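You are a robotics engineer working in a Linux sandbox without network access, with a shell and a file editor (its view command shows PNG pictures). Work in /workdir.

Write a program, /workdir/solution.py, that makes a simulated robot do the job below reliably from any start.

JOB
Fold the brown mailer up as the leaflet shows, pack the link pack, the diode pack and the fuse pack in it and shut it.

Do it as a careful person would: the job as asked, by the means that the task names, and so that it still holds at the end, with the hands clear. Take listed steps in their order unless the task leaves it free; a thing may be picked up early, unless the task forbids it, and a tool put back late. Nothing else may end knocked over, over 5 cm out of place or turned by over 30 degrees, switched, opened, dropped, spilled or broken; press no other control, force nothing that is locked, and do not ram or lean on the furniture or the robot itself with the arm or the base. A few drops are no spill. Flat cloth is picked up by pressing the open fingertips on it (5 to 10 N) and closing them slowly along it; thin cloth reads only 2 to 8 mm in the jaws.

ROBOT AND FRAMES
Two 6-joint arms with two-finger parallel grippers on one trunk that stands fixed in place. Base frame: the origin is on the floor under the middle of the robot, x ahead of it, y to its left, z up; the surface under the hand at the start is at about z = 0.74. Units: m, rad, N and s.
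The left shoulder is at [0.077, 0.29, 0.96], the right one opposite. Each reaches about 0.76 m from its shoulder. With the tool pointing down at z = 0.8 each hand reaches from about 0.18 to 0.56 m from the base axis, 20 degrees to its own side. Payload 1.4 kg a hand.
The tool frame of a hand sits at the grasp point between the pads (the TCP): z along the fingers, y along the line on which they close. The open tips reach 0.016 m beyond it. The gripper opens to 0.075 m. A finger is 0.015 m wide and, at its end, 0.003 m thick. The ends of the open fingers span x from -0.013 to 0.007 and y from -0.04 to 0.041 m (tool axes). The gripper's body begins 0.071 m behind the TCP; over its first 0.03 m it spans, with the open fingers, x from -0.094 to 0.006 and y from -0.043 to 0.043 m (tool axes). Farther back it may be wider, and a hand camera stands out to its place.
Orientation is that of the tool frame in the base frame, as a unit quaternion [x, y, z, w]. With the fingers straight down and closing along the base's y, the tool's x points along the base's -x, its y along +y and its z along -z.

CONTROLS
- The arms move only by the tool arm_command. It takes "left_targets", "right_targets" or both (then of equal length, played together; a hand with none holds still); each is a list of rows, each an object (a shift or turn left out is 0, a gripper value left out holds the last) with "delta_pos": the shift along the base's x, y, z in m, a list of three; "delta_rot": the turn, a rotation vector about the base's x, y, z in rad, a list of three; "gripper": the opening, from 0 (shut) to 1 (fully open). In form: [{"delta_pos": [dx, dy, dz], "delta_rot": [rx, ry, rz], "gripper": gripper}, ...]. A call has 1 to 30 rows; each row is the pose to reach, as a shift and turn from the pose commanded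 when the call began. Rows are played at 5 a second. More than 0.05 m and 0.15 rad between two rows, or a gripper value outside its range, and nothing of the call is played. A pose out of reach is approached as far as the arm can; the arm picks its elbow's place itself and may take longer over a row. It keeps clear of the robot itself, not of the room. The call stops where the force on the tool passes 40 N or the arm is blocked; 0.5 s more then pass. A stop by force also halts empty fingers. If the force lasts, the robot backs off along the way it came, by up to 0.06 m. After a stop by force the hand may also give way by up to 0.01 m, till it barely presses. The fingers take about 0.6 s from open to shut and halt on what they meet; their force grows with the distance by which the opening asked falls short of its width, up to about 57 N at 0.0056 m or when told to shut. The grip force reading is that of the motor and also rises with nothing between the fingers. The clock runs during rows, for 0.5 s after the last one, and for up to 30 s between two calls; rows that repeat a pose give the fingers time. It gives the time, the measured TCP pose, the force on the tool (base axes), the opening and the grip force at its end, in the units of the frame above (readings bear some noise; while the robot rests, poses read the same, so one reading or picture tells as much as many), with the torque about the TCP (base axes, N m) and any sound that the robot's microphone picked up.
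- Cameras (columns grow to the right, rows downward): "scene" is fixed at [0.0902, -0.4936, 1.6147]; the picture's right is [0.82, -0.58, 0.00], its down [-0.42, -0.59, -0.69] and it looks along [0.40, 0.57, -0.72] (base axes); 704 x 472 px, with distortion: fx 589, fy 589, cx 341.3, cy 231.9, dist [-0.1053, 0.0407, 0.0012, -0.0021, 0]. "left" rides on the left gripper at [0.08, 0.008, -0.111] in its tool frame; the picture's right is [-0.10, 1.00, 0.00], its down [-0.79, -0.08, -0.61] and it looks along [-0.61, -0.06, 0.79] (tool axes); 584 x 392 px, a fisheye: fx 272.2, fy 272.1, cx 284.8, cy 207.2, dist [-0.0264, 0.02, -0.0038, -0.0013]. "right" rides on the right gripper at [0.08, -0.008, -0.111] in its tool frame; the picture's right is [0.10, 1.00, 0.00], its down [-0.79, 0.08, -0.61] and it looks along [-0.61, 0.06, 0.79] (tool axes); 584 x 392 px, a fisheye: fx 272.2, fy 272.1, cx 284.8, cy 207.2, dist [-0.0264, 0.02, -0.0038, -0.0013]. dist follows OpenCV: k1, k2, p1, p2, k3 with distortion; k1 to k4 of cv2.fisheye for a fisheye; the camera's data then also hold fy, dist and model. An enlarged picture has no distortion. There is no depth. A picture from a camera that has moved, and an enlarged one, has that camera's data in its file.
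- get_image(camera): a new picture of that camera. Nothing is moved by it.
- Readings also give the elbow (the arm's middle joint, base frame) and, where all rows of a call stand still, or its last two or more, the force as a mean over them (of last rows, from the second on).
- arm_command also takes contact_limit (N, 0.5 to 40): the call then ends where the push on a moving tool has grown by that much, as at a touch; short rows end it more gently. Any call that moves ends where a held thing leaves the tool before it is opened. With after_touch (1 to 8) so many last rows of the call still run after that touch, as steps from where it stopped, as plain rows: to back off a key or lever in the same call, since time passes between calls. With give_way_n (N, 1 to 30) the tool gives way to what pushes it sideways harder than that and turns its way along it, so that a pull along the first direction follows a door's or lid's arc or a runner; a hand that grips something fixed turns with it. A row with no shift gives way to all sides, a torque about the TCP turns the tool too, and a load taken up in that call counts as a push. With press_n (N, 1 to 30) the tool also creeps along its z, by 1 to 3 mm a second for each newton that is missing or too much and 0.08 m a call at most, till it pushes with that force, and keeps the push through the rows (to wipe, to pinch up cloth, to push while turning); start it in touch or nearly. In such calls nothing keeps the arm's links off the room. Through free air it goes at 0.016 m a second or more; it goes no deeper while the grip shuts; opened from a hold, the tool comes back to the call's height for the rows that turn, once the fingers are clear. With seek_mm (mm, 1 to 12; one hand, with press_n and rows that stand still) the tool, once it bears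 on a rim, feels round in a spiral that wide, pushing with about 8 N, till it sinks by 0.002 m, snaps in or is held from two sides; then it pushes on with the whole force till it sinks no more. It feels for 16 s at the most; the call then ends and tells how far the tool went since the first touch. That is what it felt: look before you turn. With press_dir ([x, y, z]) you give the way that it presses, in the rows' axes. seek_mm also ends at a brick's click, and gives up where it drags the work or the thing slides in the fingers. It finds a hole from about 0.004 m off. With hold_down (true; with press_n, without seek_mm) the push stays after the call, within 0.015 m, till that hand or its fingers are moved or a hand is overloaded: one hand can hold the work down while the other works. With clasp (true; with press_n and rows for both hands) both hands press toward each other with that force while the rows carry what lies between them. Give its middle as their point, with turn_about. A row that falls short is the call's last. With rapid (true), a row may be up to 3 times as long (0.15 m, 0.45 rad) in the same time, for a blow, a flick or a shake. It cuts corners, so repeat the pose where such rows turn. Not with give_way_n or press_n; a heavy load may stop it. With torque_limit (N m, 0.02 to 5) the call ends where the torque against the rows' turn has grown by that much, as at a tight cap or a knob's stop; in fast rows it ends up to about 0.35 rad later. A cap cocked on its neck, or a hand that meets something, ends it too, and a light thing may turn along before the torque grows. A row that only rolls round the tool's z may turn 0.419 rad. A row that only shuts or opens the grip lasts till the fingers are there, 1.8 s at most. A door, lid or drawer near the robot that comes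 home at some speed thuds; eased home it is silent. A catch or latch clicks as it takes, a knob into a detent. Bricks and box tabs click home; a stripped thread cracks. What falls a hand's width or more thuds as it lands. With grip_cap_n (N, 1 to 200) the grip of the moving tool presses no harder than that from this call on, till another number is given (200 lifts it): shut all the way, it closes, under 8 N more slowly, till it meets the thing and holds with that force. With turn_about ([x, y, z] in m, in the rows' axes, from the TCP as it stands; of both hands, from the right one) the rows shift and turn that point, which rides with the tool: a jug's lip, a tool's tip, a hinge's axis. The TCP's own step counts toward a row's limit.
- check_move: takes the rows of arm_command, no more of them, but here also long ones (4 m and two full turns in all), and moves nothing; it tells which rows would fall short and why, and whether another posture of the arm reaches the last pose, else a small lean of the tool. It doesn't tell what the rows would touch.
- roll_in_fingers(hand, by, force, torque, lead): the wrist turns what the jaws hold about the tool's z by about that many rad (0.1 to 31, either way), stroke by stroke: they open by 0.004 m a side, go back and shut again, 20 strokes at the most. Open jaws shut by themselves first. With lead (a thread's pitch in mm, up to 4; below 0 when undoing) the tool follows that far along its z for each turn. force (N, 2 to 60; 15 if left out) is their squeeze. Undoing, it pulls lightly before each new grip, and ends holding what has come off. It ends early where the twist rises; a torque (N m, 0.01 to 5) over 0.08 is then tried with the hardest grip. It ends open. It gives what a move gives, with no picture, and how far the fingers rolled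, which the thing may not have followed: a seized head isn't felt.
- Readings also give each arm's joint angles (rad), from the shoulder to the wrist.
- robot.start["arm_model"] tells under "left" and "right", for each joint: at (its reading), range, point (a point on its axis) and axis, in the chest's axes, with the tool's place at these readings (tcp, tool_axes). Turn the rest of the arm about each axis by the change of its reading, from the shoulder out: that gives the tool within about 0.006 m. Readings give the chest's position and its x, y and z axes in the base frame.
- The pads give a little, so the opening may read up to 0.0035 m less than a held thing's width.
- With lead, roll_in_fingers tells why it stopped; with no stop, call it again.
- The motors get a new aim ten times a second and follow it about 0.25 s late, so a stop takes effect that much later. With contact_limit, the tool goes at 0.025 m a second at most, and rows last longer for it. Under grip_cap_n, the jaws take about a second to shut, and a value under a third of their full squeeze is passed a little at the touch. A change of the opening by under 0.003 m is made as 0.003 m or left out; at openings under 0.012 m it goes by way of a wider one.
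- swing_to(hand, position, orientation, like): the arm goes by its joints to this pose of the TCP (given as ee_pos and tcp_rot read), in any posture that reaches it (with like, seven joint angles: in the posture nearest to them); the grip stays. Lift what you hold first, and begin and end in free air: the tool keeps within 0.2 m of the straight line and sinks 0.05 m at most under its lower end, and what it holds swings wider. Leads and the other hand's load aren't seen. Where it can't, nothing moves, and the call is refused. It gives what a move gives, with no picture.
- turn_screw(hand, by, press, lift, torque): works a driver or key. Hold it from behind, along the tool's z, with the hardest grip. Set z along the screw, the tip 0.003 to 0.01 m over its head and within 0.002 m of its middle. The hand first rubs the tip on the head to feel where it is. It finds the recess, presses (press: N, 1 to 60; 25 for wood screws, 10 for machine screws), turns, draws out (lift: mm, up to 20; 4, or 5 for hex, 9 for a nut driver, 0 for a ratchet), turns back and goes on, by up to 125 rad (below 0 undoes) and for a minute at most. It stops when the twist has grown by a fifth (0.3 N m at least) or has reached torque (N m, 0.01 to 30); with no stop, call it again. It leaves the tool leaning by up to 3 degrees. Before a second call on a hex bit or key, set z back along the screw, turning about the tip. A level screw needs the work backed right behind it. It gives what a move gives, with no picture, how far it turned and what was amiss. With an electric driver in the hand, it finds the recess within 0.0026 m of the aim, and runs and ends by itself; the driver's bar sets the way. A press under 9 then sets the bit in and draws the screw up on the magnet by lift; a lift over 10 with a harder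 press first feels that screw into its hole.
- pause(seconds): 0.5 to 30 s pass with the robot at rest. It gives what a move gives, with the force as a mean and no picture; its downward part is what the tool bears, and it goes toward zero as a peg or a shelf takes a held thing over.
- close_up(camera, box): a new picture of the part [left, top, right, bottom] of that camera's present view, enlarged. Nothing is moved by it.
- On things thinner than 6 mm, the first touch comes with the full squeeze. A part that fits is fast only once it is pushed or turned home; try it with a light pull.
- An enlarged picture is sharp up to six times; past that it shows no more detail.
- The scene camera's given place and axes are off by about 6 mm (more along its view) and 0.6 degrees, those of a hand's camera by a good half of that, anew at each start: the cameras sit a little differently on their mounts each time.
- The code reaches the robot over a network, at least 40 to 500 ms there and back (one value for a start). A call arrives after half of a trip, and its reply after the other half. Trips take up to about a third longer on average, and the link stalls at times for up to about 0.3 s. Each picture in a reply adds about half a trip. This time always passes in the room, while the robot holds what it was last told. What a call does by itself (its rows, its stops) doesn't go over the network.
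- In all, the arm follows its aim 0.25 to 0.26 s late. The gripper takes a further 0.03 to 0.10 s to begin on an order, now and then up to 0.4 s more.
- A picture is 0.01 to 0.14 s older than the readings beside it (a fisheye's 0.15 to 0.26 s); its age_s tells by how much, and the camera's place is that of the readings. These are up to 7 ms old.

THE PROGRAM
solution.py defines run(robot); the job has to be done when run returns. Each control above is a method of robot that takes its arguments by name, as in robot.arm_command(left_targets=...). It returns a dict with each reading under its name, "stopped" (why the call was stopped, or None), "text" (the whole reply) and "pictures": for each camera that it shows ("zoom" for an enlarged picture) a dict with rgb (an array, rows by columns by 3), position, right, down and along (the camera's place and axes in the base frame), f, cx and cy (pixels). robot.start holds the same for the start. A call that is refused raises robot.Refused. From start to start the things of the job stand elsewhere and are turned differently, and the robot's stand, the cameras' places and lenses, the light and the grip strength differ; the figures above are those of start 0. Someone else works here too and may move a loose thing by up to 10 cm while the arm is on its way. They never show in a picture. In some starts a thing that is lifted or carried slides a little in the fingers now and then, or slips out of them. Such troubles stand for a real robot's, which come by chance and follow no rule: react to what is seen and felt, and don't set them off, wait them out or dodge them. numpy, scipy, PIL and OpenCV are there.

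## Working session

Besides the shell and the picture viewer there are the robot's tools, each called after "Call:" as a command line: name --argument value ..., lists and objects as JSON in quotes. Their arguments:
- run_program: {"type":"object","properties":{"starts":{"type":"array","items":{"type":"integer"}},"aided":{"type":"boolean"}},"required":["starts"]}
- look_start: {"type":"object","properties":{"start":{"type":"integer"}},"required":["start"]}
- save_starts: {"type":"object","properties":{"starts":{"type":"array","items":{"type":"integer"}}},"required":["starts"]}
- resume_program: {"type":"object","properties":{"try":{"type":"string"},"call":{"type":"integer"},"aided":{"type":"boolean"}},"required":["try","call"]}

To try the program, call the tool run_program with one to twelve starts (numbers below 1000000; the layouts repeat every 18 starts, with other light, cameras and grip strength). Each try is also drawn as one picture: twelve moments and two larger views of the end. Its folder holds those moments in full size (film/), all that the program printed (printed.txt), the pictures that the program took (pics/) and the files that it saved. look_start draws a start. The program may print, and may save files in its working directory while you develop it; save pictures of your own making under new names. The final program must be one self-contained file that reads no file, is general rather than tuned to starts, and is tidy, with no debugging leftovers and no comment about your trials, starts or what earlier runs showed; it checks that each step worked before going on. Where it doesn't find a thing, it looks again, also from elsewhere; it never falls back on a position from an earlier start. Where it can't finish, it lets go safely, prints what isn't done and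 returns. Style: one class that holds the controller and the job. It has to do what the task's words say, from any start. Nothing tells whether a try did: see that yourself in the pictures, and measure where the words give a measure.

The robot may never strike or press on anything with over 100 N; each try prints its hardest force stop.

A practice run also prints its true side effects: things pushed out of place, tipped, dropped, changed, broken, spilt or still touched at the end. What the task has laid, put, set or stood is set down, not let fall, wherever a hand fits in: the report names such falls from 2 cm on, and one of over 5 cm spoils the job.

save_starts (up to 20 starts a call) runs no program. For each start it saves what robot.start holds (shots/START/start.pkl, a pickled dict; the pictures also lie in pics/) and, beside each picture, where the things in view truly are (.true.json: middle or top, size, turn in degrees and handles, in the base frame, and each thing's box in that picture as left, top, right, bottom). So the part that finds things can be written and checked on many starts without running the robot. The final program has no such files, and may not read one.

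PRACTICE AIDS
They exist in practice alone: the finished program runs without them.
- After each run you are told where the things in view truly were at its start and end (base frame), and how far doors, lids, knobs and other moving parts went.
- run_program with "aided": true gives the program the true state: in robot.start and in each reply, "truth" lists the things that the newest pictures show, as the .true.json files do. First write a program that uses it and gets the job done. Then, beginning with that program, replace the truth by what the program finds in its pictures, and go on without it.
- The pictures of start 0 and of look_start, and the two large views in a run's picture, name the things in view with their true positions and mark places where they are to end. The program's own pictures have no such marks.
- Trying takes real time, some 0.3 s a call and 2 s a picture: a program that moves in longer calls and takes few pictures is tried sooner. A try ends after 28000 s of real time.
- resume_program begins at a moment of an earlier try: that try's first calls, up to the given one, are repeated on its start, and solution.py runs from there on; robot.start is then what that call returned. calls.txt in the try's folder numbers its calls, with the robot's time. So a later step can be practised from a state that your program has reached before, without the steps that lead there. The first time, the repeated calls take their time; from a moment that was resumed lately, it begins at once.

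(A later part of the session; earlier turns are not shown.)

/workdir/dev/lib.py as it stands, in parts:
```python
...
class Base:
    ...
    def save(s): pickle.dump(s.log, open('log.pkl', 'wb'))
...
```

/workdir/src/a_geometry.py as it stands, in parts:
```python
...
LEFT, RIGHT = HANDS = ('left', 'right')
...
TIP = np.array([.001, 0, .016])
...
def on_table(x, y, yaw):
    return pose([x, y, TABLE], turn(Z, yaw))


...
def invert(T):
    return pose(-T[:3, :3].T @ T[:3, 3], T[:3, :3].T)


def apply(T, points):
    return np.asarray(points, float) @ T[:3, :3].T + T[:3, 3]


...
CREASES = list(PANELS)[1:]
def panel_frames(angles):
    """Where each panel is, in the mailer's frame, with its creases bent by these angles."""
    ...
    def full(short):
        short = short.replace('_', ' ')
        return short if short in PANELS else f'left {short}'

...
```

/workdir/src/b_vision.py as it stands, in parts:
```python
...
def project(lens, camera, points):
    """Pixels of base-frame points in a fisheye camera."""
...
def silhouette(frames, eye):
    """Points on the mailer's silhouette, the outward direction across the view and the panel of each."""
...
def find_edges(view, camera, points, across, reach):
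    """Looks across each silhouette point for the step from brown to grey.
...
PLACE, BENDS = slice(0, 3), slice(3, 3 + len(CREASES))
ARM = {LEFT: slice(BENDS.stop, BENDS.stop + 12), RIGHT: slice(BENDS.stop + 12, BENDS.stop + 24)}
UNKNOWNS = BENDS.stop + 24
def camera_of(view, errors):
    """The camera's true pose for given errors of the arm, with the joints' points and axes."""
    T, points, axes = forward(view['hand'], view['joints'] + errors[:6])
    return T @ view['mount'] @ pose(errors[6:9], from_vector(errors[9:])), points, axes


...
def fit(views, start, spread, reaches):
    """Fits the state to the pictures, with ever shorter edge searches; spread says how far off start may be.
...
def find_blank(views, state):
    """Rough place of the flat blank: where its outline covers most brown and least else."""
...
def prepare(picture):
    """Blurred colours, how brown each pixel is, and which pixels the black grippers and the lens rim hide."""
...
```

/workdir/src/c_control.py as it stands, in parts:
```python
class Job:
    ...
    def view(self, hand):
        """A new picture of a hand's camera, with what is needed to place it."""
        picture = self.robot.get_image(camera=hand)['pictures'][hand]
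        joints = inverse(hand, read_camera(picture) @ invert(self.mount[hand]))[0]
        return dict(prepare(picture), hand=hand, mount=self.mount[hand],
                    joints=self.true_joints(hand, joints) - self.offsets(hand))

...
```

Call:
run_program --starts '[5]' --aided true

```text
start 5: the program ran to its end; ended at 30 s after 21 calls; force stops 0; side effects: none; picture: runs/054_start5/film.png
truly, at the start (base frame, m): brown mailer middle [0.335, 0.168, 0.741], turned -119.0 degrees; link pack middle [0.397, -0.195, 0.748], turned 27.0 degrees; brown mailer inside top [0.338, 0.166, 0.743], turned -119.0 degrees; diode pack middle [0.577, -0.182, 0.748], turned 30.0 degrees; fuse pack middle [0.563, 0.372, 0.748], turned 45.0 degrees; brown mailer front wall middle [0.257, 0.211, 0.741], turned to 0.0 degrees (shut 90.0, open 0.0); brown mailer back wall middle [0.413, 0.125, 0.741], turned to -0.0 degrees (shut 90.0, open 0.0); brown mailer left outer wall middle [0.401, 0.287, 0.741], turned to -0.0 degrees (shut 90.0, open 0.0); brown mailer right inner wall middle [0.234, -0.013, 0.741], turned to 0.0 degrees (shut 90.0, open 0.0); brown mailer right wall top middle [0.251, 0.018, 0.741], turned to 0.0 degrees (shut 90.0, open 0.0); brown mailer left front ear middle [0.319, 0.32, 0.741], turned to -0.0 degrees (shut 90.0, open 0.0); brown mailer left back ear middle [0.472, 0.234, 0.741], turned to 0.0 degrees (shut 90.0, open 0.0); brown mailer right outer wall middle [0.269, 0.049, 0.741], turned to -0.0 degrees (shut 90.0, open 0.0); brown mailer left wall top middle [0.419, 0.318, 0.741], turned to 0.0 degrees (shut 90.0, open 0.0); brown mailer right back ear middle [0.351, 0.016, 0.741], turned to 0.0 degrees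 (shut 90.0, open 0.0); brown mailer right front ear middle [0.197, 0.102, 0.741], turned to -0.0 degrees (shut 90.0, open 0.0)
truly, at the end (base frame, m): brown mailer middle [0.335, 0.168, 0.741], turned -119.0 degrees; link pack middle [0.397, -0.195, 0.748], turned 27.0 degrees; brown mailer inside top [0.338, 0.166, 0.743], turned -119.0 degrees; diode pack middle [0.577, -0.182, 0.748], turned 30.0 degrees; fuse pack middle [0.563, 0.372, 0.748], turned 45.0 degrees; brown mailer front wall middle [0.257, 0.211, 0.741], turned to 0.0 degrees (shut 90.0, open 0.0); brown mailer back wall middle [0.413, 0.125, 0.741], turned to -0.0 degrees (shut 90.0, open 0.0); brown mailer left outer wall middle [0.401, 0.287, 0.741], turned to -0.0 degrees (shut 90.0, open 0.0); brown mailer right back ear middle [0.351, 0.016, 0.741], turned to 0.0 degrees (shut 90.0, open 0.0); brown mailer left front ear middle [0.319, 0.32, 0.741], turned to -0.0 degrees (shut 90.0, open 0.0); brown mailer right inner wall middle [0.234, -0.013, 0.741], turned to 0.0 degrees (shut 90.0, open 0.0); brown mailer right lid wing middle [0.433, -0.019, 0.741], turned to 0.0 degrees (shut 90.0, open 0.0); brown mailer right wall top middle [0.251, 0.018, 0.741], turned to 0.0 degrees (shut 90.0, open 0.0); four-stud strip middle [0.28, -0.25, 0.745], turned -3.0 degrees; brown mailer left back ear middle [0.472, 0.234, 0.741], turned to 0.0 degrees (shut 90.0, open 0.0); brown mailer left wall top middle [0.419, 0.318, 0.741], turned to 0.0 degrees (shut 90.0, open 0.0)
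truly, parts that move: brown mailer front wall turns from 90 (shut) to 0 (open) degrees: 0 at the start, 0 to 0 on the way, 0 at the end; brown mailer back wall turns from 90 (shut) to 0 (open) degrees: -0 at the start, -0 to -0 on the way, -0 at the end; brown mailer left outer wall turns from 90 (shut) to 0 (open) degrees: -0 at the start, -0 to -0 on the way, -0 at the end; brown mailer right inner wall turns from 90 (shut) to 0 (open) degrees: 0 at the start, 0 to 0 on the way, 0 at the end; brown mailer right wall top turns from 90 (shut) to 0 (open) degrees: 0 at the start, 0 to 0 on the way, 0 at the end; brown mailer left front ear turns from 90 (shut) to 0 (open) degrees: -0 at the start, -0 to -0 on the way, -0 at the end; brown mailer left back ear turns from 90 (shut) to 0 (open) degrees: 0 at the start, 0 to 0 on the way, 0 at the end; brown mailer right outer wall turns from 90 (shut) to 0 (open) degrees: -0 at the start, -0 to -0 on the way, -0 at the end
[0.3395, 0.1655, -29.0202] 29.4 wall 1798204966.7568197 69.98128819465637
```

Call:
run_program --starts '[1,2,12,15]' --aided true

```text
start 1: the program ran to its end; ended at 25 s after 21 calls; force stops 0; side effects: none; picture: runs/055_start1/film.png
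truly, at the start (base frame, m): brown mailer middle [0.272, -0.003, 0.741], turned -69.0 degrees; link pack middle [0.581, -0.307, 0.748], turned -126.0 degrees; brown mailer inside top [0.276, -0.001, 0.743], turned -69.0 degrees; diode pack middle [0.511, -0.189, 0.748], turned 24.0 degrees; fuse pack middle [0.488, 0.261, 0.748], turned 121.0 degrees; brown mailer left back ear middle [0.31, 0.145, 0.741], turned to 0.0 degrees (shut 90.0, open 0.0); brown mailer left outer wall middle [0.224, 0.124, 0.741], turned to -0.0 degrees (shut 90.0, open 0.0); brown mailer left lid wing middle [0.396, 0.168, 0.741], turned to 0.0 degrees (shut 90.0, open 0.0); brown mailer left wall top middle [0.212, 0.158, 0.741], turned to 0.0 degrees (shut 90.0, open 0.0); brown mailer back wall middle [0.356, 0.029, 0.741], turned to -0.0 degrees (shut 90.0, open 0.0); brown mailer left inner wall middle [0.199, 0.191, 0.741], turned to 0.0 degrees (shut 90.0, open 0.0); brown mailer lid middle [0.437, 0.06, 0.741], turned to -0.0 degrees (shut 90.0, open 0.0); brown mailer right outer wall middle [0.32, -0.13, 0.741], turned to -0.0 degrees (shut 90.0, open 0.0); brown mailer right wall top middle [0.333, -0.164, 0.741], turned to 0.0 degrees (shut 90.0, open 0.0); brown mailer right inner wall middle [0.345, -0.197, 0.741], turned to 0.0 degrees (shut 90.0, open 0.0); brown mailer right front ear middle [0.234, -0.151, 0.741], turned to -0.0 degrees (shut 90.0, open 0.0)
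truly, at the end (base frame, m): brown mailer middle [0.272, -0.003, 0.741], turned -69.0 degrees; link pack middle [0.581, -0.307, 0.748], turned -126.0 degrees; brown mailer inside top [0.276, -0.001, 0.743], turned -69.0 degrees; diode pack middle [0.511, -0.189, 0.748], turned 24.0 degrees; fuse pack middle [0.488, 0.261, 0.748], turned 121.0 degrees; brown mailer right outer wall middle [0.32, -0.13, 0.741], turned to -0.0 degrees (shut 90.0, open 0.0); brown mailer right wall top middle [0.333, -0.164, 0.741], turned to 0.0 degrees (shut 90.0, open 0.0); brown mailer left back ear middle [0.31, 0.145, 0.741], turned to 0.0 degrees (shut 90.0, open 0.0); brown mailer right back ear middle [0.398, -0.089, 0.741], turned to 0.0 degrees (shut 90.0, open 0.0); brown mailer left lid wing middle [0.396, 0.168, 0.741], turned to 0.0 degrees (shut 90.0, open 0.0); brown mailer right inner wall middle [0.345, -0.197, 0.741], turned to 0.0 degrees (shut 90.0, open 0.0); brown mailer right front ear middle [0.234, -0.151, 0.741], turned to -0.0 degrees (shut 90.0, open 0.0); brown mailer left wall top middle [0.212, 0.158, 0.741], turned to 0.0 degrees (shut 90.0, open 0.0); brown mailer left outer wall middle [0.224, 0.124, 0.741], turned to -0.0 degrees (shut 90.0, open 0.0); brown mailer left inner wall middle [0.199, 0.191, 0.741], turned to 0.0 degrees (shut 90.0, open 0.0); brown mailer back wall middle [0.356, 0.029, 0.741], turned to -0.0 degrees (shut 90.0, open 0.0)
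truly, parts that move: brown mailer left back ear turns from 90 (shut) to 0 (open) degrees: 0 at the start, 0 to 0 on the way, 0 at the end; brown mailer left outer wall turns from 90 (shut) to 0 (open) degrees: -0 at the start, -0 to -0 on the way, -0 at the end; brown mailer left lid wing turns from 90 (shut) to 0 (open) degrees: 0 at the start, 0 to 0 on the way, 0 at the end; brown mailer left wall top turns from 90 (shut) to 0 (open) degrees: 0 at the start, 0 to 0 on the way, 0 at the end; brown mailer back wall turns from 90 (shut) to 0 (open) degrees: -0 at the start, -0 to -0 on the way, -0 at the end; brown mailer left inner wall turns from 90 (shut) to 0 (open) degrees: 0 at the start, 0 to 0 on the way, 0 at the end; brown mailer lid turns from 90 (shut) to 0 (open) degrees: -0 at the start, -0 to -0 on the way, -0 at the end; brown mailer right outer wall turns from 90 (shut) to 0 (open) degrees: -0 at the start, -0 to -0 on the way, -0 at the end
[0.2587, -0.0016, 20.8502] 24.5 wall 1798205088.3742764 59.96772885322571

start 2: the program ran to its end; ended at 26 s after 21 calls; force stops 0; side effects: none; picture: runs/055_start2/film.png
truly, at the start (base frame, m): brown mailer middle [0.419, 0.091, 0.741], turned -120.0 degrees; link pack middle [0.435, -0.182, 0.748], turned 157.0 degrees; brown mailer inside top [0.422, 0.089, 0.743], turned -120.0 degrees; diode pack middle [0.638, -0.166, 0.748], turned 0.0 degrees; fuse pack middle [0.706, 0.369, 0.748], turned -11.0 degrees; brown mailer front wall middle [0.342, 0.134, 0.741], turned to 0.0 degrees (shut 90.0, open 0.0); brown mailer left front ear middle [0.404, 0.243, 0.741], turned to -0.0 degrees (shut 90.0, open 0.0); brown mailer left outer wall middle [0.486, 0.209,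 0.741], turned to -0.0 degrees (shut 90.0, open 0.0); two-stud strip middle [0.36, -0.355, 0.745], turned -5.0 degrees; brown mailer left wall top middle [0.504, 0.24, 0.741], turned to 0.0 degrees (shut 90.0, open 0.0); brown mailer right front ear middle [0.281, 0.025, 0.741], turned to -0.0 degrees (shut 90.0, open 0.0); beige fuse middle [0.415, -0.665, 0.745], turned -2.0 degrees; brown mailer back wall middle [0.496, 0.047, 0.741], turned to -0.0 degrees (shut 90.0, open 0.0); orange riser middle [0.45, -0.35, 0.745], turned -86.0 degrees; brown mailer left inner wall middle [0.521, 0.271, 0.741], turned to 0.0 degrees (shut 90.0, open 0.0); brown mailer right outer wall middle [0.352, -0.028, 0.741], turned to -0.0 degrees (shut 90.0, open 0.0)
truly, at the end (base frame, m): brown mailer middle [0.419, 0.091, 0.741], turned -120.0 degrees; link pack middle [0.435, -0.182, 0.748], turned 157.0 degrees; brown mailer inside top [0.422, 0.089, 0.743], turned -120.0 degrees; diode pack middle [0.638, -0.166, 0.748], turned 0.0 degrees; fuse pack middle [0.706, 0.369, 0.748], turned -11.0 degrees; brown mailer right inner wall middle [0.317, -0.09, 0.741], turned to 0.0 degrees (shut 90.0, open 0.0); brown mailer front wall middle [0.342, 0.134, 0.741], turned to 0.0 degrees (shut 90.0, open 0.0); brown mailer right wall top middle [0.334, -0.059, 0.741], turned to 0.0 degrees (shut 90.0, open 0.0); brown mailer left front ear middle [0.404, 0.243, 0.741], turned to -0.0 degrees (shut 90.0, open 0.0); brown mailer right outer wall middle [0.352, -0.028, 0.741], turned to -0.0 degrees (shut 90.0, open 0.0); brown mailer right back ear middle [0.433, -0.061, 0.741], turned to 0.0 degrees (shut 90.0, open 0.0); brown mailer right front ear middle [0.281, 0.025, 0.741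], turned to -0.0 degrees (shut 90.0, open 0.0); brown mailer left outer wall middle [0.486, 0.209, 0.741], turned to -0.0 degrees (shut 90.0, open 0.0); four-stud strip middle [0.38, -0.25, 0.745], turned -3.0 degrees; brown mailer left wall top middle [0.504, 0.24, 0.741], turned to 0.0 degrees (shut 90.0, open 0.0); brown mailer right lid wing middle [0.515, -0.098, 0.741], turned to 0.0 degrees (shut 90.0, open 0.0)
truly, parts that move: brown mailer front wall turns from 90 (shut) to 0 (open) degrees: 0 at the start, 0 to 0 on the way, 0 at the end; brown mailer left front ear turns from 90 (shut) to 0 (open) degrees: -0 at the start, -0 to -0 on the way, -0 at the end; brown mailer left outer wall turns from 90 (shut) to 0 (open) degrees: -0 at the start, -0 to -0 on the way, -0 at the end; brown mailer left wall top turns from 90 (shut) to 0 (open) degrees: 0 at the start, 0 to 0 on the way, 0 at the end; brown mailer right front ear turns from 90 (shut) to 0 (open) degrees: -0 at the start, -0 to -0 on the way, -0 at the end; brown mailer back wall turns from 90 (shut) to 0 (open) degrees: -0 at the start, -0 to -0 on the way, -0 at the end; brown mailer left inner wall turns from 90 (shut) to 0 (open) degrees: 0 at the start, 0 to 0 on the way, 0 at the end; brown mailer right outer wall turns from 90 (shut) to 0 (open) degrees: -0 at the start, -0 to -0 on the way, -0 at the end
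[0.4135, 0.1041, -27.6334] 25.3 wall 1798205089.5390556 61.89668560028076

start 12: the program ran to its end; ended at 24 s after 21 calls; force stops 0; side effects: none; picture: runs/055_start12/film.png
truly, at the start (base frame, m): brown mailer middle [0.374, 0.098, 0.741], turned -86.0 degrees; link pack middle [0.336, -0.191, 0.748], turned 2.0 degrees; brown mailer inside top [0.378, 0.099, 0.743], turned -86.0 degrees; diode pack middle [0.528, -0.129, 0.748], turned -128.0 degrees; fuse pack middle [0.551, 0.324, 0.748], turned -122.0 degrees; brown mailer right front ear middle [0.294, -0.032, 0.741], turned to -0.0 degrees (shut 90.0, open 0.0); brown mailer right wall top middle [0.385, -0.073, 0.741], turned to 0.0 degrees (shut 90.0, open 0.0); brown mailer right inner wall middle [0.387, -0.108, 0.741], turned to 0.0 degrees (shut 90.0, open 0.0); brown mailer right outer wall middle [0.382, -0.037, 0.741], turned to -0.0 degrees (shut 90.0, open 0.0); brown mailer left outer wall middle [0.365, 0.234, 0.741], turned to -0.0 degrees (shut 90.0, open 0.0); brown mailer left front ear middle [0.278, 0.218, 0.741], turned to -0.0 degrees (shut 90.0, open 0.0); brown mailer left wall top middle [0.363, 0.27, 0.741], turned to 0.0 degrees (shut 90.0, open 0.0); brown mailer left inner wall middle [0.36, 0.305, 0.741], turned to 0.0 degrees (shut 90.0, open 0.0); brown mailer right back ear middle [0.469, -0.021, 0.741], turned to 0.0 degrees (shut 90.0, open 0.0); four-stud strip middle [0.33, -0.25, 0.745], turned -3.0 degrees; brown mailer front wall middle [0.285, 0.093, 0.741], turned to 0.0 degrees (shut 90.0, open 0.0)
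truly, at the end (base frame, m): brown mailer middle [0.374, 0.098, 0.741], turned -86.0 degrees; link pack middle [0.336, -0.191, 0.748], turned 2.0 degrees; brown mailer inside top [0.378, 0.099, 0.743], turned -86.0 degrees; diode pack middle [0.528, -0.129, 0.748], turned -128.0 degrees; fuse pack middle [0.551, 0.324, 0.748], turned -122.0 degrees; brown mailer left outer wall middle [0.365, 0.234, 0.741], turned to -0.0 degrees (shut 90.0, open 0.0); brown mailer left front ear middle [0.278, 0.218, 0.741], turned to -0.0 degrees (shut 90.0, open 0.0); brown mailer right inner wall middle [0.387, -0.108, 0.741], turned to 0.0 degrees (shut 90.0, open 0.0); brown mailer right wall top middle [0.385, -0.073, 0.741], turned to 0.0 degrees (shut 90.0, open 0.0); brown mailer left wall top middle [0.363, 0.27, 0.741], turned to 0.0 degrees (shut 90.0, open 0.0); brown mailer right front ear middle [0.294, -0.032, 0.741], turned to -0.0 degrees (shut 90.0, open 0.0); brown mailer right outer wall middle [0.382, -0.037, 0.741], turned to -0.0 degrees (shut 90.0, open 0.0); brown mailer left inner wall middle [0.36, 0.305, 0.741], turned to 0.0 degrees (shut 90.0, open 0.0); brown mailer front wall middle [0.285, 0.093, 0.741], turned to 0.0 degrees (shut 90.0, open 0.0); brown mailer left back ear middle [0.453, 0.229, 0.741], turned to 0.0 degrees (shut 90.0, open 0.0); four-stud strip middle [0.33, -0.25, 0.745], turned -3.0 degrees
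truly, parts that move: brown mailer right front ear turns from 90 (shut) to 0 (open) degrees: -0 at the start, -0 to -0 on the way, -0 at the end; brown mailer right wall top turns from 90 (shut) to 0 (open) degrees: 0 at the start, 0 to 0 on the way, 0 at the end; brown mailer right inner wall turns from 90 (shut) to 0 (open) degrees: 0 at the start, 0 to 0 on the way, 0 at the end; brown mailer right outer wall turns from 90 (shut) to 0 (open) degrees: -0 at the start, -0 to -0 on the way, -0 at the end; brown mailer left outer wall turns from 90 (shut) to 0 (open) degrees: -0 at the start, -0 to -0 on the way, -0 at the end; brown mailer left front ear turns from 90 (shut) to 0 (open) degrees: -0 at the start, -0 to -0 on the way, -0 at the end; brown mailer left wall top turns from 90 (shut) to 0 (open) degrees: 0 at the start, 0 to 0 on the way, 0 at the end; brown mailer left inner wall turns from 90 (shut) to 0 (open) degrees: 0 at the start, 0 to 0 on the way, 0 at the end
[0.3732, 0.1069, 5.8272] 23.6 wall 1798205087.2463975 59.354748249053955

start 15: the program ran to its end; ended at 33 s after 21 calls; force stops 0; side effects: none; picture: runs/055_start15/film.png
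truly, at the start (base frame, m): brown mailer middle [0.333, 0.048, 0.741], turned -81.0 degrees; link pack middle [0.463, -0.242, 0.748], turned 7.0 degrees; brown mailer inside top [0.337, 0.049, 0.743], turned -81.0 degrees; diode pack middle [0.559, -0.167, 0.748], turned -102.0 degrees; fuse pack middle [0.443, 0.308, 0.748], turned -17.0 degrees; brown mailer right outer wall middle [0.354, -0.086, 0.741], turned to -0.0 degrees (shut 90.0, open 0.0); brown mailer right front ear middle [0.266, -0.089, 0.741], turned to -0.0 degrees (shut 90.0, open 0.0); brown mailer right wall top middle [0.36, -0.122, 0.741], turned to 0.0 degrees (shut 90.0, open 0.0); brown mailer right inner wall middle [0.366, -0.156, 0.741], turned to 0.0 degrees (shut 90.0, open 0.0); brown mailer left outer wall middle [0.311, 0.182, 0.741], turned to -0.0 degrees (shut 90.0, open 0.0); brown mailer right back ear middle [0.439, -0.062, 0.741], turned to 0.0 degrees (shut 90.0, open 0.0); brown mailer front wall middle [0.245, 0.034, 0.741], turned to 0.0 degrees (shut 90.0, open 0.0); brown mailer left wall top middle [0.306, 0.218, 0.741], turned to 0.0 degrees (shut 90.0, open 0.0); brown mailer left front ear middle [0.227, 0.158, 0.741], turned to -0.0 degrees (shut 90.0, open 0.0); brown mailer left back ear middle [0.4, 0.185, 0.741], turned to 0.0 degrees (shut 90.0, open 0.0); brown mailer left inner wall middle [0.3, 0.253, 0.741], turned to 0.0 degrees (shut 90.0, open 0.0)
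truly, at the end (base frame, m): brown mailer middle [0.333, 0.048, 0.741], turned -81.0 degrees; link pack middle [0.463, -0.242, 0.748], turned 7.0 degrees; brown mailer inside top [0.337, 0.049, 0.743], turned -81.0 degrees; diode pack middle [0.559, -0.167, 0.748], turned -102.0 degrees; fuse pack middle [0.443, 0.308, 0.748], turned -17.0 degrees; brown mailer left outer wall middle [0.311, 0.182, 0.741], turned to -0.0 degrees (shut 90.0, open 0.0); brown mailer left wall top middle [0.306, 0.218, 0.741], turned to 0.0 degrees (shut 90.0, open 0.0); brown mailer right outer wall middle [0.354, -0.086, 0.741], turned to -0.0 degrees (shut 90.0, open 0.0); brown mailer right wall top middle [0.36, -0.122, 0.741], turned to 0.0 degrees (shut 90.0, open 0.0); brown mailer left inner wall middle [0.3, 0.253, 0.741], turned to 0.0 degrees (shut 90.0, open 0.0); brown mailer left back ear middle [0.4, 0.185, 0.741], turned to 0.0 degrees (shut 90.0, open 0.0); brown mailer right front ear middle [0.266, -0.089, 0.741], turned to -0.0 degrees (shut 90.0, open 0.0); brown mailer right inner wall middle [0.366, -0.156, 0.741], turned to 0.0 degrees (shut 90.0, open 0.0); brown mailer left front ear middle [0.227, 0.158, 0.741], turned to -0.0 degrees (shut 90.0, open 0.0); brown mailer right back ear middle [0.439, -0.062, 0.741], turned to 0.0 degrees (shut 90.0, open 0.0); brown mailer left lid wing middle [0.489, 0.19, 0.741], turned to 0.0 degrees (shut 90.0, open 0.0)
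truly, parts that move: brown mailer right outer wall turns from 90 (shut) to 0 (open) degrees: -0 at the start, -0 to -0 on the way, -0 at the end; brown mailer right front ear turns from 90 (shut) to 0 (open) degrees: -0 at the start, -0 to -0 on the way, -0 at the end; brown mailer right wall top turns from 90 (shut) to 0 (open) degrees: 0 at the start, 0 to 0 on the way, 0 at the end; brown mailer right inner wall turns from 90 (shut) to 0 (open) degrees: 0 at the start, 0 to 0 on the way, 0 at the end; brown mailer left outer wall turns from 90 (shut) to 0 (open) degrees: -0 at the start, -0 to -0 on the way, -0 at the end; brown mailer right back ear turns from 90 (shut) to 0 (open) degrees: 0 at the start, 0 to 0 on the way, 0 at the end; brown mailer front wall turns from 90 (shut) to 0 (open) degrees: 0 at the start, 0 to 0 on the way, 0 at the end; brown mailer left wall top turns from 90 (shut) to 0 (open) degrees: 0 at the start, 0 to 0 on the way, 0 at the end
[0.3365, 0.051, 10.1738] 31.9 wall 1798205087.2491446 70.74492239952087
```

```bash
cd /workdir
cat > dev/vis.py <<'E'
import sys,glob,pickle,time
exec(open('/workdir/src/a_geometry.py').read()); exec(open('/workdir/src/b_vision.py').read())
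from PIL import Image
np.set_printoptions(precision=4,suppress=True,linewidth=200)
def load(f):
    d=pickle.load(open(f,'rb')); return dict(d,**prepare(d['picture']))
def truth(views,name='brown mailer'):
    for v in views[::-1]:
        for t in v['truth'] or []:
            if t['name']==name: return t
def tplace(views): t=truth(views); return np.array([*t['centre'][:2],t['yaw']+90])
def draw(view,state,reach=3,scale=1):
    cam=camera_of(view,state[ARM[view['hand']]])[0]; base=on_table(*state[PLACE]); F={n:base@f for n,f in panel_frames(dict(zip(CREASES,state[BENDS]))).items()}
    P,A,O=silhouette(F,cam[:3,3]); out,_,found,seen=find_edges(view,cam,P,A,reach); im=cv2.resize(view['picture']['rgb'],None,fx=scale,fy=scale,interpolation=cv2.INTER_CUBIC)
    for u,o,f,s in zip((project(view['lens'],cam,P)+.5)*scale-.5,out,found,seen): cv2.circle(im,tuple(np.round(u).astype(int).tolist()),1,(80,80,255) if not s else (0,255,0) if f and abs(o)<2 else (255,0,0),-1)
    return im
def sheet(ims,cols,name='m1'):
    ims=list(ims); ims+=[ims[0]*0]*(-len(ims)%cols); Image.fromarray(np.vstack([np.hstack(ims[i:i+cols]) for i in range(0,len(ims),cols)])).save(f'/workdir/pics/{name}.png')
SPREAD=np.r_[.03,.03,6,np.full(len(CREASES),.5),np.tile(np.repeat([.04,.04,.004,.007],3),2)]
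E
cat > /tmp/t3.py <<'E'
exec(open('/workdir/dev/vis.py').read())
for run in sorted(glob.glob('/workdir/runs/05[45]_*')):
    V=[load(f) for f in sorted(glob.glob(run+'/v*.pkl'))]; st=np.zeros(UNKNOWNS); st[PLACE]=find_blank(V,st)
    s,sd,a,n=fit(V,st,SPREAD,(40,32,24,16,10,6,4,3,3)); print(run[-7:],'rough',st[PLACE]-tplace(V),'fit',s[PLACE]-tplace(V),'sd',sd[PLACE],'maxd',np.abs([v['d'] for v in V]).max().round(4),'agree',(a.sum(1)/n.sum(1)).min().round(2),n.sum(1).min())
    print('  ',s[ARM[LEFT]],'\n  ',s[ARM[RIGHT]])
    # per-view free camera residual
    R=[]
    for v in V:
        sp=np.full(UNKNOWNS,1e-6); sp[ARM[v['hand']]][6:]=[.01]*3+[.03]*3
        s1=fit([v],s,sp,(6,3,3))[0]; c0=camera_of(v,s[ARM[v['hand']]])[0]; c1=camera_of(v,s1[ARM[v['hand']]])[0]; t=apply(invert(v['mount']),TIP); R.append(np.linalg.norm(apply(c1,t)-apply(c0,t))*1000)
    print('   tip residual mm',np.round(R,1))
E
python3 /tmp/t3.py
```

```text
_start5 rough [-0.013  0.01  -3.   ] fit [ 0.0045 -0.0025 -0.0202] sd [0.0007 0.0011 0.125 ] maxd 0.0088 agree 0.95 37.0
   [-0.0175 -0.0141  0.0044 -0.0304 -0.0431 -0.0089 -0.0028 -0.0003  0.0031 -0.0007  0.0029  0.0039] 
   [ 0.0101 -0.0106 -0.0018 -0.0308  0.0345 -0.0213 -0.0008  0.0017 -0.0019 -0.0029 -0.0034 -0.0031]
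   tip residual mm [0.5 1.8 0.7 0.7 0.3 0.5 0.6 1.  1.3 1.6 0.8 0.6 1.4 1.2]
_start1 rough [ 0.006  0.001 -1.   ] fit [-0.0133  0.0014 -0.1498] sd [0.0008 0.0009 0.1329] maxd 0.0104 agree 0.9 65.0
   [ 0.0186 -0.005   0.0059  0.0363  0.0235 -0.0632  0.0012  0.0027  0.0035  0.0019 -0.001   0.0011] 
   [ 0.01    0.002  -0.0103  0.0445  0.0027 -0.0411  0.0019  0.0007  0.002  -0.0069  0.0019 -0.0011]
   tip residual mm [0.5 2.7 2.3 1.7 1.8 1.3 1.6 3.  0.5 1.  0.6 0.7 0.6 0.9]
start12 rough [-0.004 -0.004 -4.   ] fit [-0.0008  0.0089  1.8272] sd [0.0007 0.001  0.12  ] maxd 0.008 agree 0.93 72.0
   [-0.046  -0.002  -0.0024  0.0277 -0.0276  0.0187  0.001   0.0019 -0.0042  0.0006 -0.0027 -0.0033] 
   [ 0.028  -0.0175  0.0057 -0.0656  0.0048  0.0235  0.0003  0.0005 -0.0016  0.0008  0.0048  0.0045]
   tip residual mm [1.  1.2 1.1 1.2 1.7 3.1 1.2 2.3 0.5 1.2 0.9 1.4 1.4 0.9]
start15 rough [-0.011  0.002 -1.   ] fit [0.0035 0.003  1.1738] sd [0.0007 0.0009 0.1154] maxd 0.0101 agree 0.98 95.0
   [-0.0189 -0.0033 -0.0088  0.0051 -0.011   0.009  -0.0021  0.0001  0.0026  0.0007  0.0007  0.0012] 
   [ 0.0256 -0.0138 -0.004  -0.0492  0.0264 -0.0152 -0.0022  0.0011  0.0026  0.0029  0.0037  0.0033]
   tip residual mm [0.6 1.3 1.1 0.7 1.  1.2 1.9 0.4 0.7 0.9 0.7 0.8 1.1 0.7]
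_start2 rough [-0.001 -0.013  2.   ] fit [-0.0055  0.0131  2.3666] sd [0.0007 0.0011 0.1173] maxd 0.009 agree 0.97 80.0
   [-0.0253 -0.0056  0.0041  0.0308  0.0234 -0.0314 -0.0036  0.001   0.0018 -0.0005 -0.0018  0.0016] 
   [ 0.0511 -0.0037 -0.0181 -0.0336  0.0286 -0.0162  0.0004 -0.0024 -0.009  -0.0002 -0.0024 -0.0026]
   tip residual mm [3.1 1.6 1.  1.5 2.  0.8 0.8 1.2 2.2 0.6 1.3 1.3 2.2 1. ]
```

```bash
cd /workdir; ls; wc -l src/*.py dev/*.py; cat src/a_geometry.py
```

```text
__pycache__
dev
geo.py
pics
runs
shots
solution.py
src
start0
   236 src/a_geometry.py
   206 src/b_vision.py
   175 src/c_control.py
    24 dev/an1.py
    34 dev/an2.py
    17 dev/cal0.py
     5 dev/cal_0.py
     5 dev/cal_4.py
   226 dev/chain.py
   226 dev/chain_ok.py
    91 dev/core.py
    50 dev/design.py
   146 dev/dry.py
    39 dev/dry2.py
    22 dev/e1.py
    17 dev/e10.py
    28 dev/e11.py
    23 dev/e12.py
    14 dev/e13.py
    18 dev/e14.py
     8 dev/e15.py
     5 dev/e16.py
     9 dev/e17.py
    45 dev/e18.py
    41 dev/e19.py
    20 dev/e2.py
    52 dev/e20.py
    18 dev/e21.py
     8 dev/e22.py
     4 dev/e23.py
     8 dev/e24.py
    15 dev/e25.py
    13 dev/e26.py
     7 dev/e27.py
     7 dev/e28.py
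    10 dev/e29.py
    28 dev/e3.py
     8 dev/e30.py
     5 dev/e31.py
     2 dev/e32.py
    13 dev/e4.py
    21 dev/e5.py
    14 dev/e6.py
    28 dev/e7.py
    25 dev/e8.py
    22 dev/e9.py
    54 dev/flat.py
    22 dev/lay.py
   139 dev/lib.py
    10 dev/mont.py
    47 dev/plan.py
    10 dev/r.py
    27 dev/rect.py
    26 dev/shape.py
     8 dev/st.py
   182 dev/steps.py
    22 dev/top.py
    19 dev/vis.py
  2604 total
"""Folds the brown mailer, packs the link, diode and fuse packs in it and shuts it.

Lengths are in metres and angles in degrees, joint angles in radians. The mailer's frame lies on the table under the
middle of its floor, with x toward the lid and y to the left. Hand poses in it are written as for the left hand and
are mirrored for the right one, so y always points to the hand's own side.
"""
import re

import cv2
import numpy as np
from scipy.ndimage import map_coordinates
from scipy.spatial.transform import Rotation

DEG = np.pi / 180
X, Y, Z = np.eye(3)
TABLE = 0.74
LEFT, RIGHT = HANDS = ('left', 'right')
SIGN = {LEFT: 1, RIGHT: -1}
OTHER = {LEFT: RIGHT, RIGHT: LEFT}
MIRROR = np.diag([1., -1, 1, 1])

# The arms: joint ranges, servo stiffness, friction band, backlash and sag under load, from shoulder to wrist.
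HOME = np.array([0, 0, np.pi / 2, np.pi / 2, np.pi / 2, 0])
LOWEST = np.array([-2.583, -1.5359, .0349, -1.5359, .0349, -2.0595])
HIGHEST = np.array([3.019, 2.0595, 3.0543, 1.5359, 3.1067, 2.0595])
SERVO = np.array([80., 80, 80, 10, 10, 10])
FRICTION = np.array([.006, .028, .015, .014, .015, .014])
BIAS = np.array([0, .004, .002, .001, 0, 0])
BACKLASH = np.array([.0033, .0012, 0, .002, .0014, .0008])
SAG = np.array([0, .0009, .001, .008, .005, 0])
DOWN = np.diag([-1., 1, -1])
TIP = np.array([.001, 0, .016])
JAWS = .075


def turn(axis, degrees):
    """Rotation matrix about a unit axis."""
    cross = np.array([[0, -axis[2], axis[1]], [axis[2], 0, -axis[0]], [-axis[1], axis[0], 0]])
    return np.eye(3) + np.sin(degrees * DEG) * cross + (1 - np.cos(degrees * DEG)) * cross @ cross


def from_vector(vector):
    return Rotation.from_rotvec(vector).as_matrix()


def to_vector(matrix):
    return Rotation.from_matrix(matrix).as_rotvec()


def unit(vectors):
    return vectors / (np.linalg.norm(vectors, axis=-1, keepdims=True) + 1e-12)


def pose(position, rotation=np.eye(3)):
    T = np.eye(4)
    T[:3, :3], T[:3, 3] = rotation, position
    return T


def on_table(x, y, yaw):
    return pose([x, y, TABLE], turn(Z, yaw))


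def place_of(T):
    """x, y and yaw of a frame that lies on the table."""
    return np.array([T[0, 3], T[1, 3], np.arctan2(T[1, 0], T[0, 0]) / DEG])


def invert(T):
    return pose(-T[:3, :3].T @ T[:3, 3], T[:3, :3].T)


def apply(T, points):
    return np.asarray(points, float) @ T[:3, :3].T + T[:3, 3]


def blend(A, B, share):
    rotation = from_vector(share * to_vector(B[:3, :3] @ A[:3, :3].T)) @ A[:3, :3]
    return pose(A[:3, 3] + share * (B[:3, 3] - A[:3, 3]), rotation)


def steps_between(A, B, step, angle):
    """How many steps of the given length and angle (rad) lead from A to B."""
    return max(np.linalg.norm(B[:3, 3] - A[:3, 3]) / step, np.linalg.norm(to_vector(B[:3, :3] @ A[:3, :3].T)) / angle)


def shifted(T, x=0., y=0., z=0.):
    return pose([x, y, z]) @ T


def backed(T, distance):
    return T @ pose([0, 0, -distance])


def sided(hand, T):
    return T if hand == LEFT else MIRROR @ T @ MIRROR


def forward(hand, joints):
    """Tool pose, points on the joints' axes and those axes, in the base frame."""
    k = SIGN[hand]
    points = np.array([[.06, 0, -.0409], [.08, 0, 0], [.08, 0, .264], [.325, 0, .324], [.3645, 0, .25],
                       [.325, 0, .2146], [.281, 0, .0837]]) + [0, .3 * k, .96]
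    axes = np.array([-k * Z, Y, Y, Y, k * X, k * Z])
    rotation = DOWN
    for i in range(6):
        R = turn(axes[i], (joints[i] - HOME[i]) / DEG)
        points[i + 1:] = (points[i + 1:] - points[i]) @ R.T + points[i]
        axes[i + 1:] = axes[i + 1:] @ R.T
        rotation = R @ rotation
    return pose(points[6], rotation), points[:6], axes


def inverse(hand, T):
    """Joint angles for a tool pose, and the margin to their limits (below zero: out of reach)."""
    k = SIGN[hand]
    wrist = apply(T, [-.044, 0, -.1663]) - [.06, .3 * k, .96]
    azimuth = np.arctan2(wrist[1], wrist[0])
    R = turn(Z, -azimuth / DEG) @ T[:3, :3] @ DOWN
    pitch = np.arctan2(R[0, 2], R[2, 2])
    out, up = np.hypot(wrist[0], wrist[1]) + .074 * np.sin(pitch) - .02, wrist[2] + .074 * np.cos(pitch)
    upper, lower = .264, np.hypot(.245, .06)
    stretch = (out ** 2 + up ** 2 - upper ** 2 - lower ** 2) / (2 * upper * lower)
    bend = np.arccos(np.clip(stretch, -1, 1))
    shoulder = np.arctan2(out, up) - np.arctan2(lower * np.sin(bend), upper + lower * np.cos(bend))
    elbow = bend + np.arctan2(.06, .245)
    joints = np.array([-k * azimuth, shoulder, elbow, pitch - shoulder - elbow + np.pi,
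                       np.pi / 2 - k * np.arcsin(np.clip(R[1, 2], -1, 1)), k * np.arctan2(R[1, 0], R[1, 1])])
    return np.clip(joints, LOWEST, HIGHEST), min((joints - LOWEST).min(), (HIGHEST - joints).min(), 1 - stretch)


def sag(T, points, axes):
    """How far the arm's own weight bends each joint."""
    masses = [(1.2, (points[1] + points[2]) / 2, 2), (1., (points[2] + points[3]) / 2, 3), (.4, points[3], 3),
              (.4, points[4], 4), (.35, points[5], 5), (.5, apply(T, [-.044, 0, -.09]), 6)]
    torque = np.zeros(6)
    for mass, centre, carriers in masses:
        torque[:carriers] -= 9.81 * mass * np.cross(axes, centre - points)[:carriers, 2]
    return SAG * torque


def finger_tip(side, gap):
    """The tip of one finger in the tool frame."""
    return TIP + side * gap / 2 * Y


def upright(point, yaw=0., lean_x=0., lean_y=0., at=TIP):
    """Tool pose with the tool point `at` on `point` and the fingers leaning toward x and y."""
    R = from_vector(np.array([lean_y, -lean_x, 0]) * DEG) @ turn(Z, yaw) @ DOWN
    return pose(point - R @ at, R)


def astride(point, lean_x, lean_y, at=TIP):
    """Like upright, with the jaws closing square to x."""
    R = turn(X, lean_y) @ turn(Y, -lean_x) @ DOWN
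    return pose(point - R @ at, R)


def face_grip(frame, x, y, heading):
    """Tool pose that holds a panel by its faces, with the tips at x, y of the flat blank."""
    along = turn(Z, heading) @ X
    R = np.c_[np.cross(-Z, along), -Z, along]
    return frame @ pose([x, y, CARD / 2] - R @ TIP, R)


def finger_points(gap, sides=(1, -1)):
    """Points on the fingers' faces in the tool frame."""
    z = np.linspace(.016, -.052, 35)
    levels = [-.052, -.035, -.01, .016]
    back, thick = np.interp(z, levels, [-.085, -.05, -.027, -.005]), np.interp(z, levels, [.026, .018, .007, .003])
    return np.vstack([np.c_[.007 + u * (back - .007), side * (gap / 2 + v * thick), z]
                      for side in sides for u in np.linspace(0, 1, 5) for v in (0, 1)])


def build_panels():
    """The blank's panels: parent, a point on the crease, the crease's direction and the outline."""
    def both(half):
        return half + [(x, -y) for x, y in half[::-1]]

    ear = [(59.5, 100), (119, 100), (117.5, 126), (103, 152.5), (64, 152.5), (59.5, 148)]
    wing = [(123, 92), (223, 92), (204, 147), (168, 147), (145, 131), (130, 115), (124, 100)]
    tuck = [(288.5, 67.5), (285.8, 77.5), (278.5, 84.8), (268.5, 87.5), (230.5, 87.5)]
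    panels = {'floor': (None, (0, 0), Z, both([(56.5, 103), (-56.5, 103)])),
              'front': ('floor', (-56.5, 0), Y, both([(-56.5, 100), (-121.5, 100)])),
              'back': ('floor', (56.5, 0), -Y, both([(121.8, 100), (56.5, 100)])),
              'lid': ('back', (121.8, 0), -Y, both([(230.5, 92), (121.8, 92)])),
              'tuck': ('lid', (230.5, 0), -Y, both(tuck))}
    for hand, k in SIGN.items():
        for name, parent, crease, outline in (
                ('front ear', 'front', 100, [(-x, y) for x, y in ear[::-1]]),
                ('back ear', 'back', 100, ear),
                ('outer', 'floor', 103.2, [(-57.5, 103.2), (57.5, 103.2), (57.5, 168.3), (-57.5, 168.3)]),
                ('top', f'{hand} outer', 168.3, [(-54, 168.3), (54, 168.3), (54, 175), (-54, 175)]),
                ('inner', f'{hand} top', 175, [(-54, 175), (54, 175), (51, 237.5), (-51, 237.5)]),
                ('wing', 'lid', 92, wing)):
            panels[f'{hand} {name}'] = (parent, (0, k * crease), k * X, [(x, k * y) for x, y in outline[::k]])
    return {name: (parent, np.r_[np.array(point) / 1000, CARD / 2], axis, np.array(outline) / 1000)
            for name, (parent, point, axis, outline) in panels.items()}


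CARD = .003
PANELS = build_panels()
CREASES = list(PANELS)[1:]


def panel_frames(angles):
    """Where each panel is, in the mailer's frame, with its creases bent by these angles."""
    frames = {None: np.eye(4)}
    for name, (parent, point, axis, _) in PANELS.items():
        R = turn(axis, angles.get(name, 0))
        frames[name] = frames[parent] @ pose(point - R @ point, R)
    return frames


def panel(name, **angles):
    """Frame of one panel of the left half; angles name its creases without the side."""
    def full(short):
        short = short.replace('_', ' ')
        return short if short in PANELS else f'left {short}'

    return panel_frames({full(crease): angle for crease, angle in angles.items()})[full(name)]


def within(outline, points):
    """Which points lie inside a convex, anticlockwise outline."""
    edges = np.roll(outline, -1, 0) - outline
    normals = np.c_[edges[:, 1], -edges[:, 0]]
    return (points[:, :2] @ normals.T <= (outline * normals).sum(1)).all(1)


def against(T, frame, name, gap=0., sides=(1, -1)):
    """Moves a tool pose along a panel's normal until the fingers just touch its outer face."""
    points = apply(invert(frame) @ T, finger_points(gap, sides))
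    return pose(-frame[:3, 2] * points[within(PANELS[name][3], points), 2].max()) @ T
```

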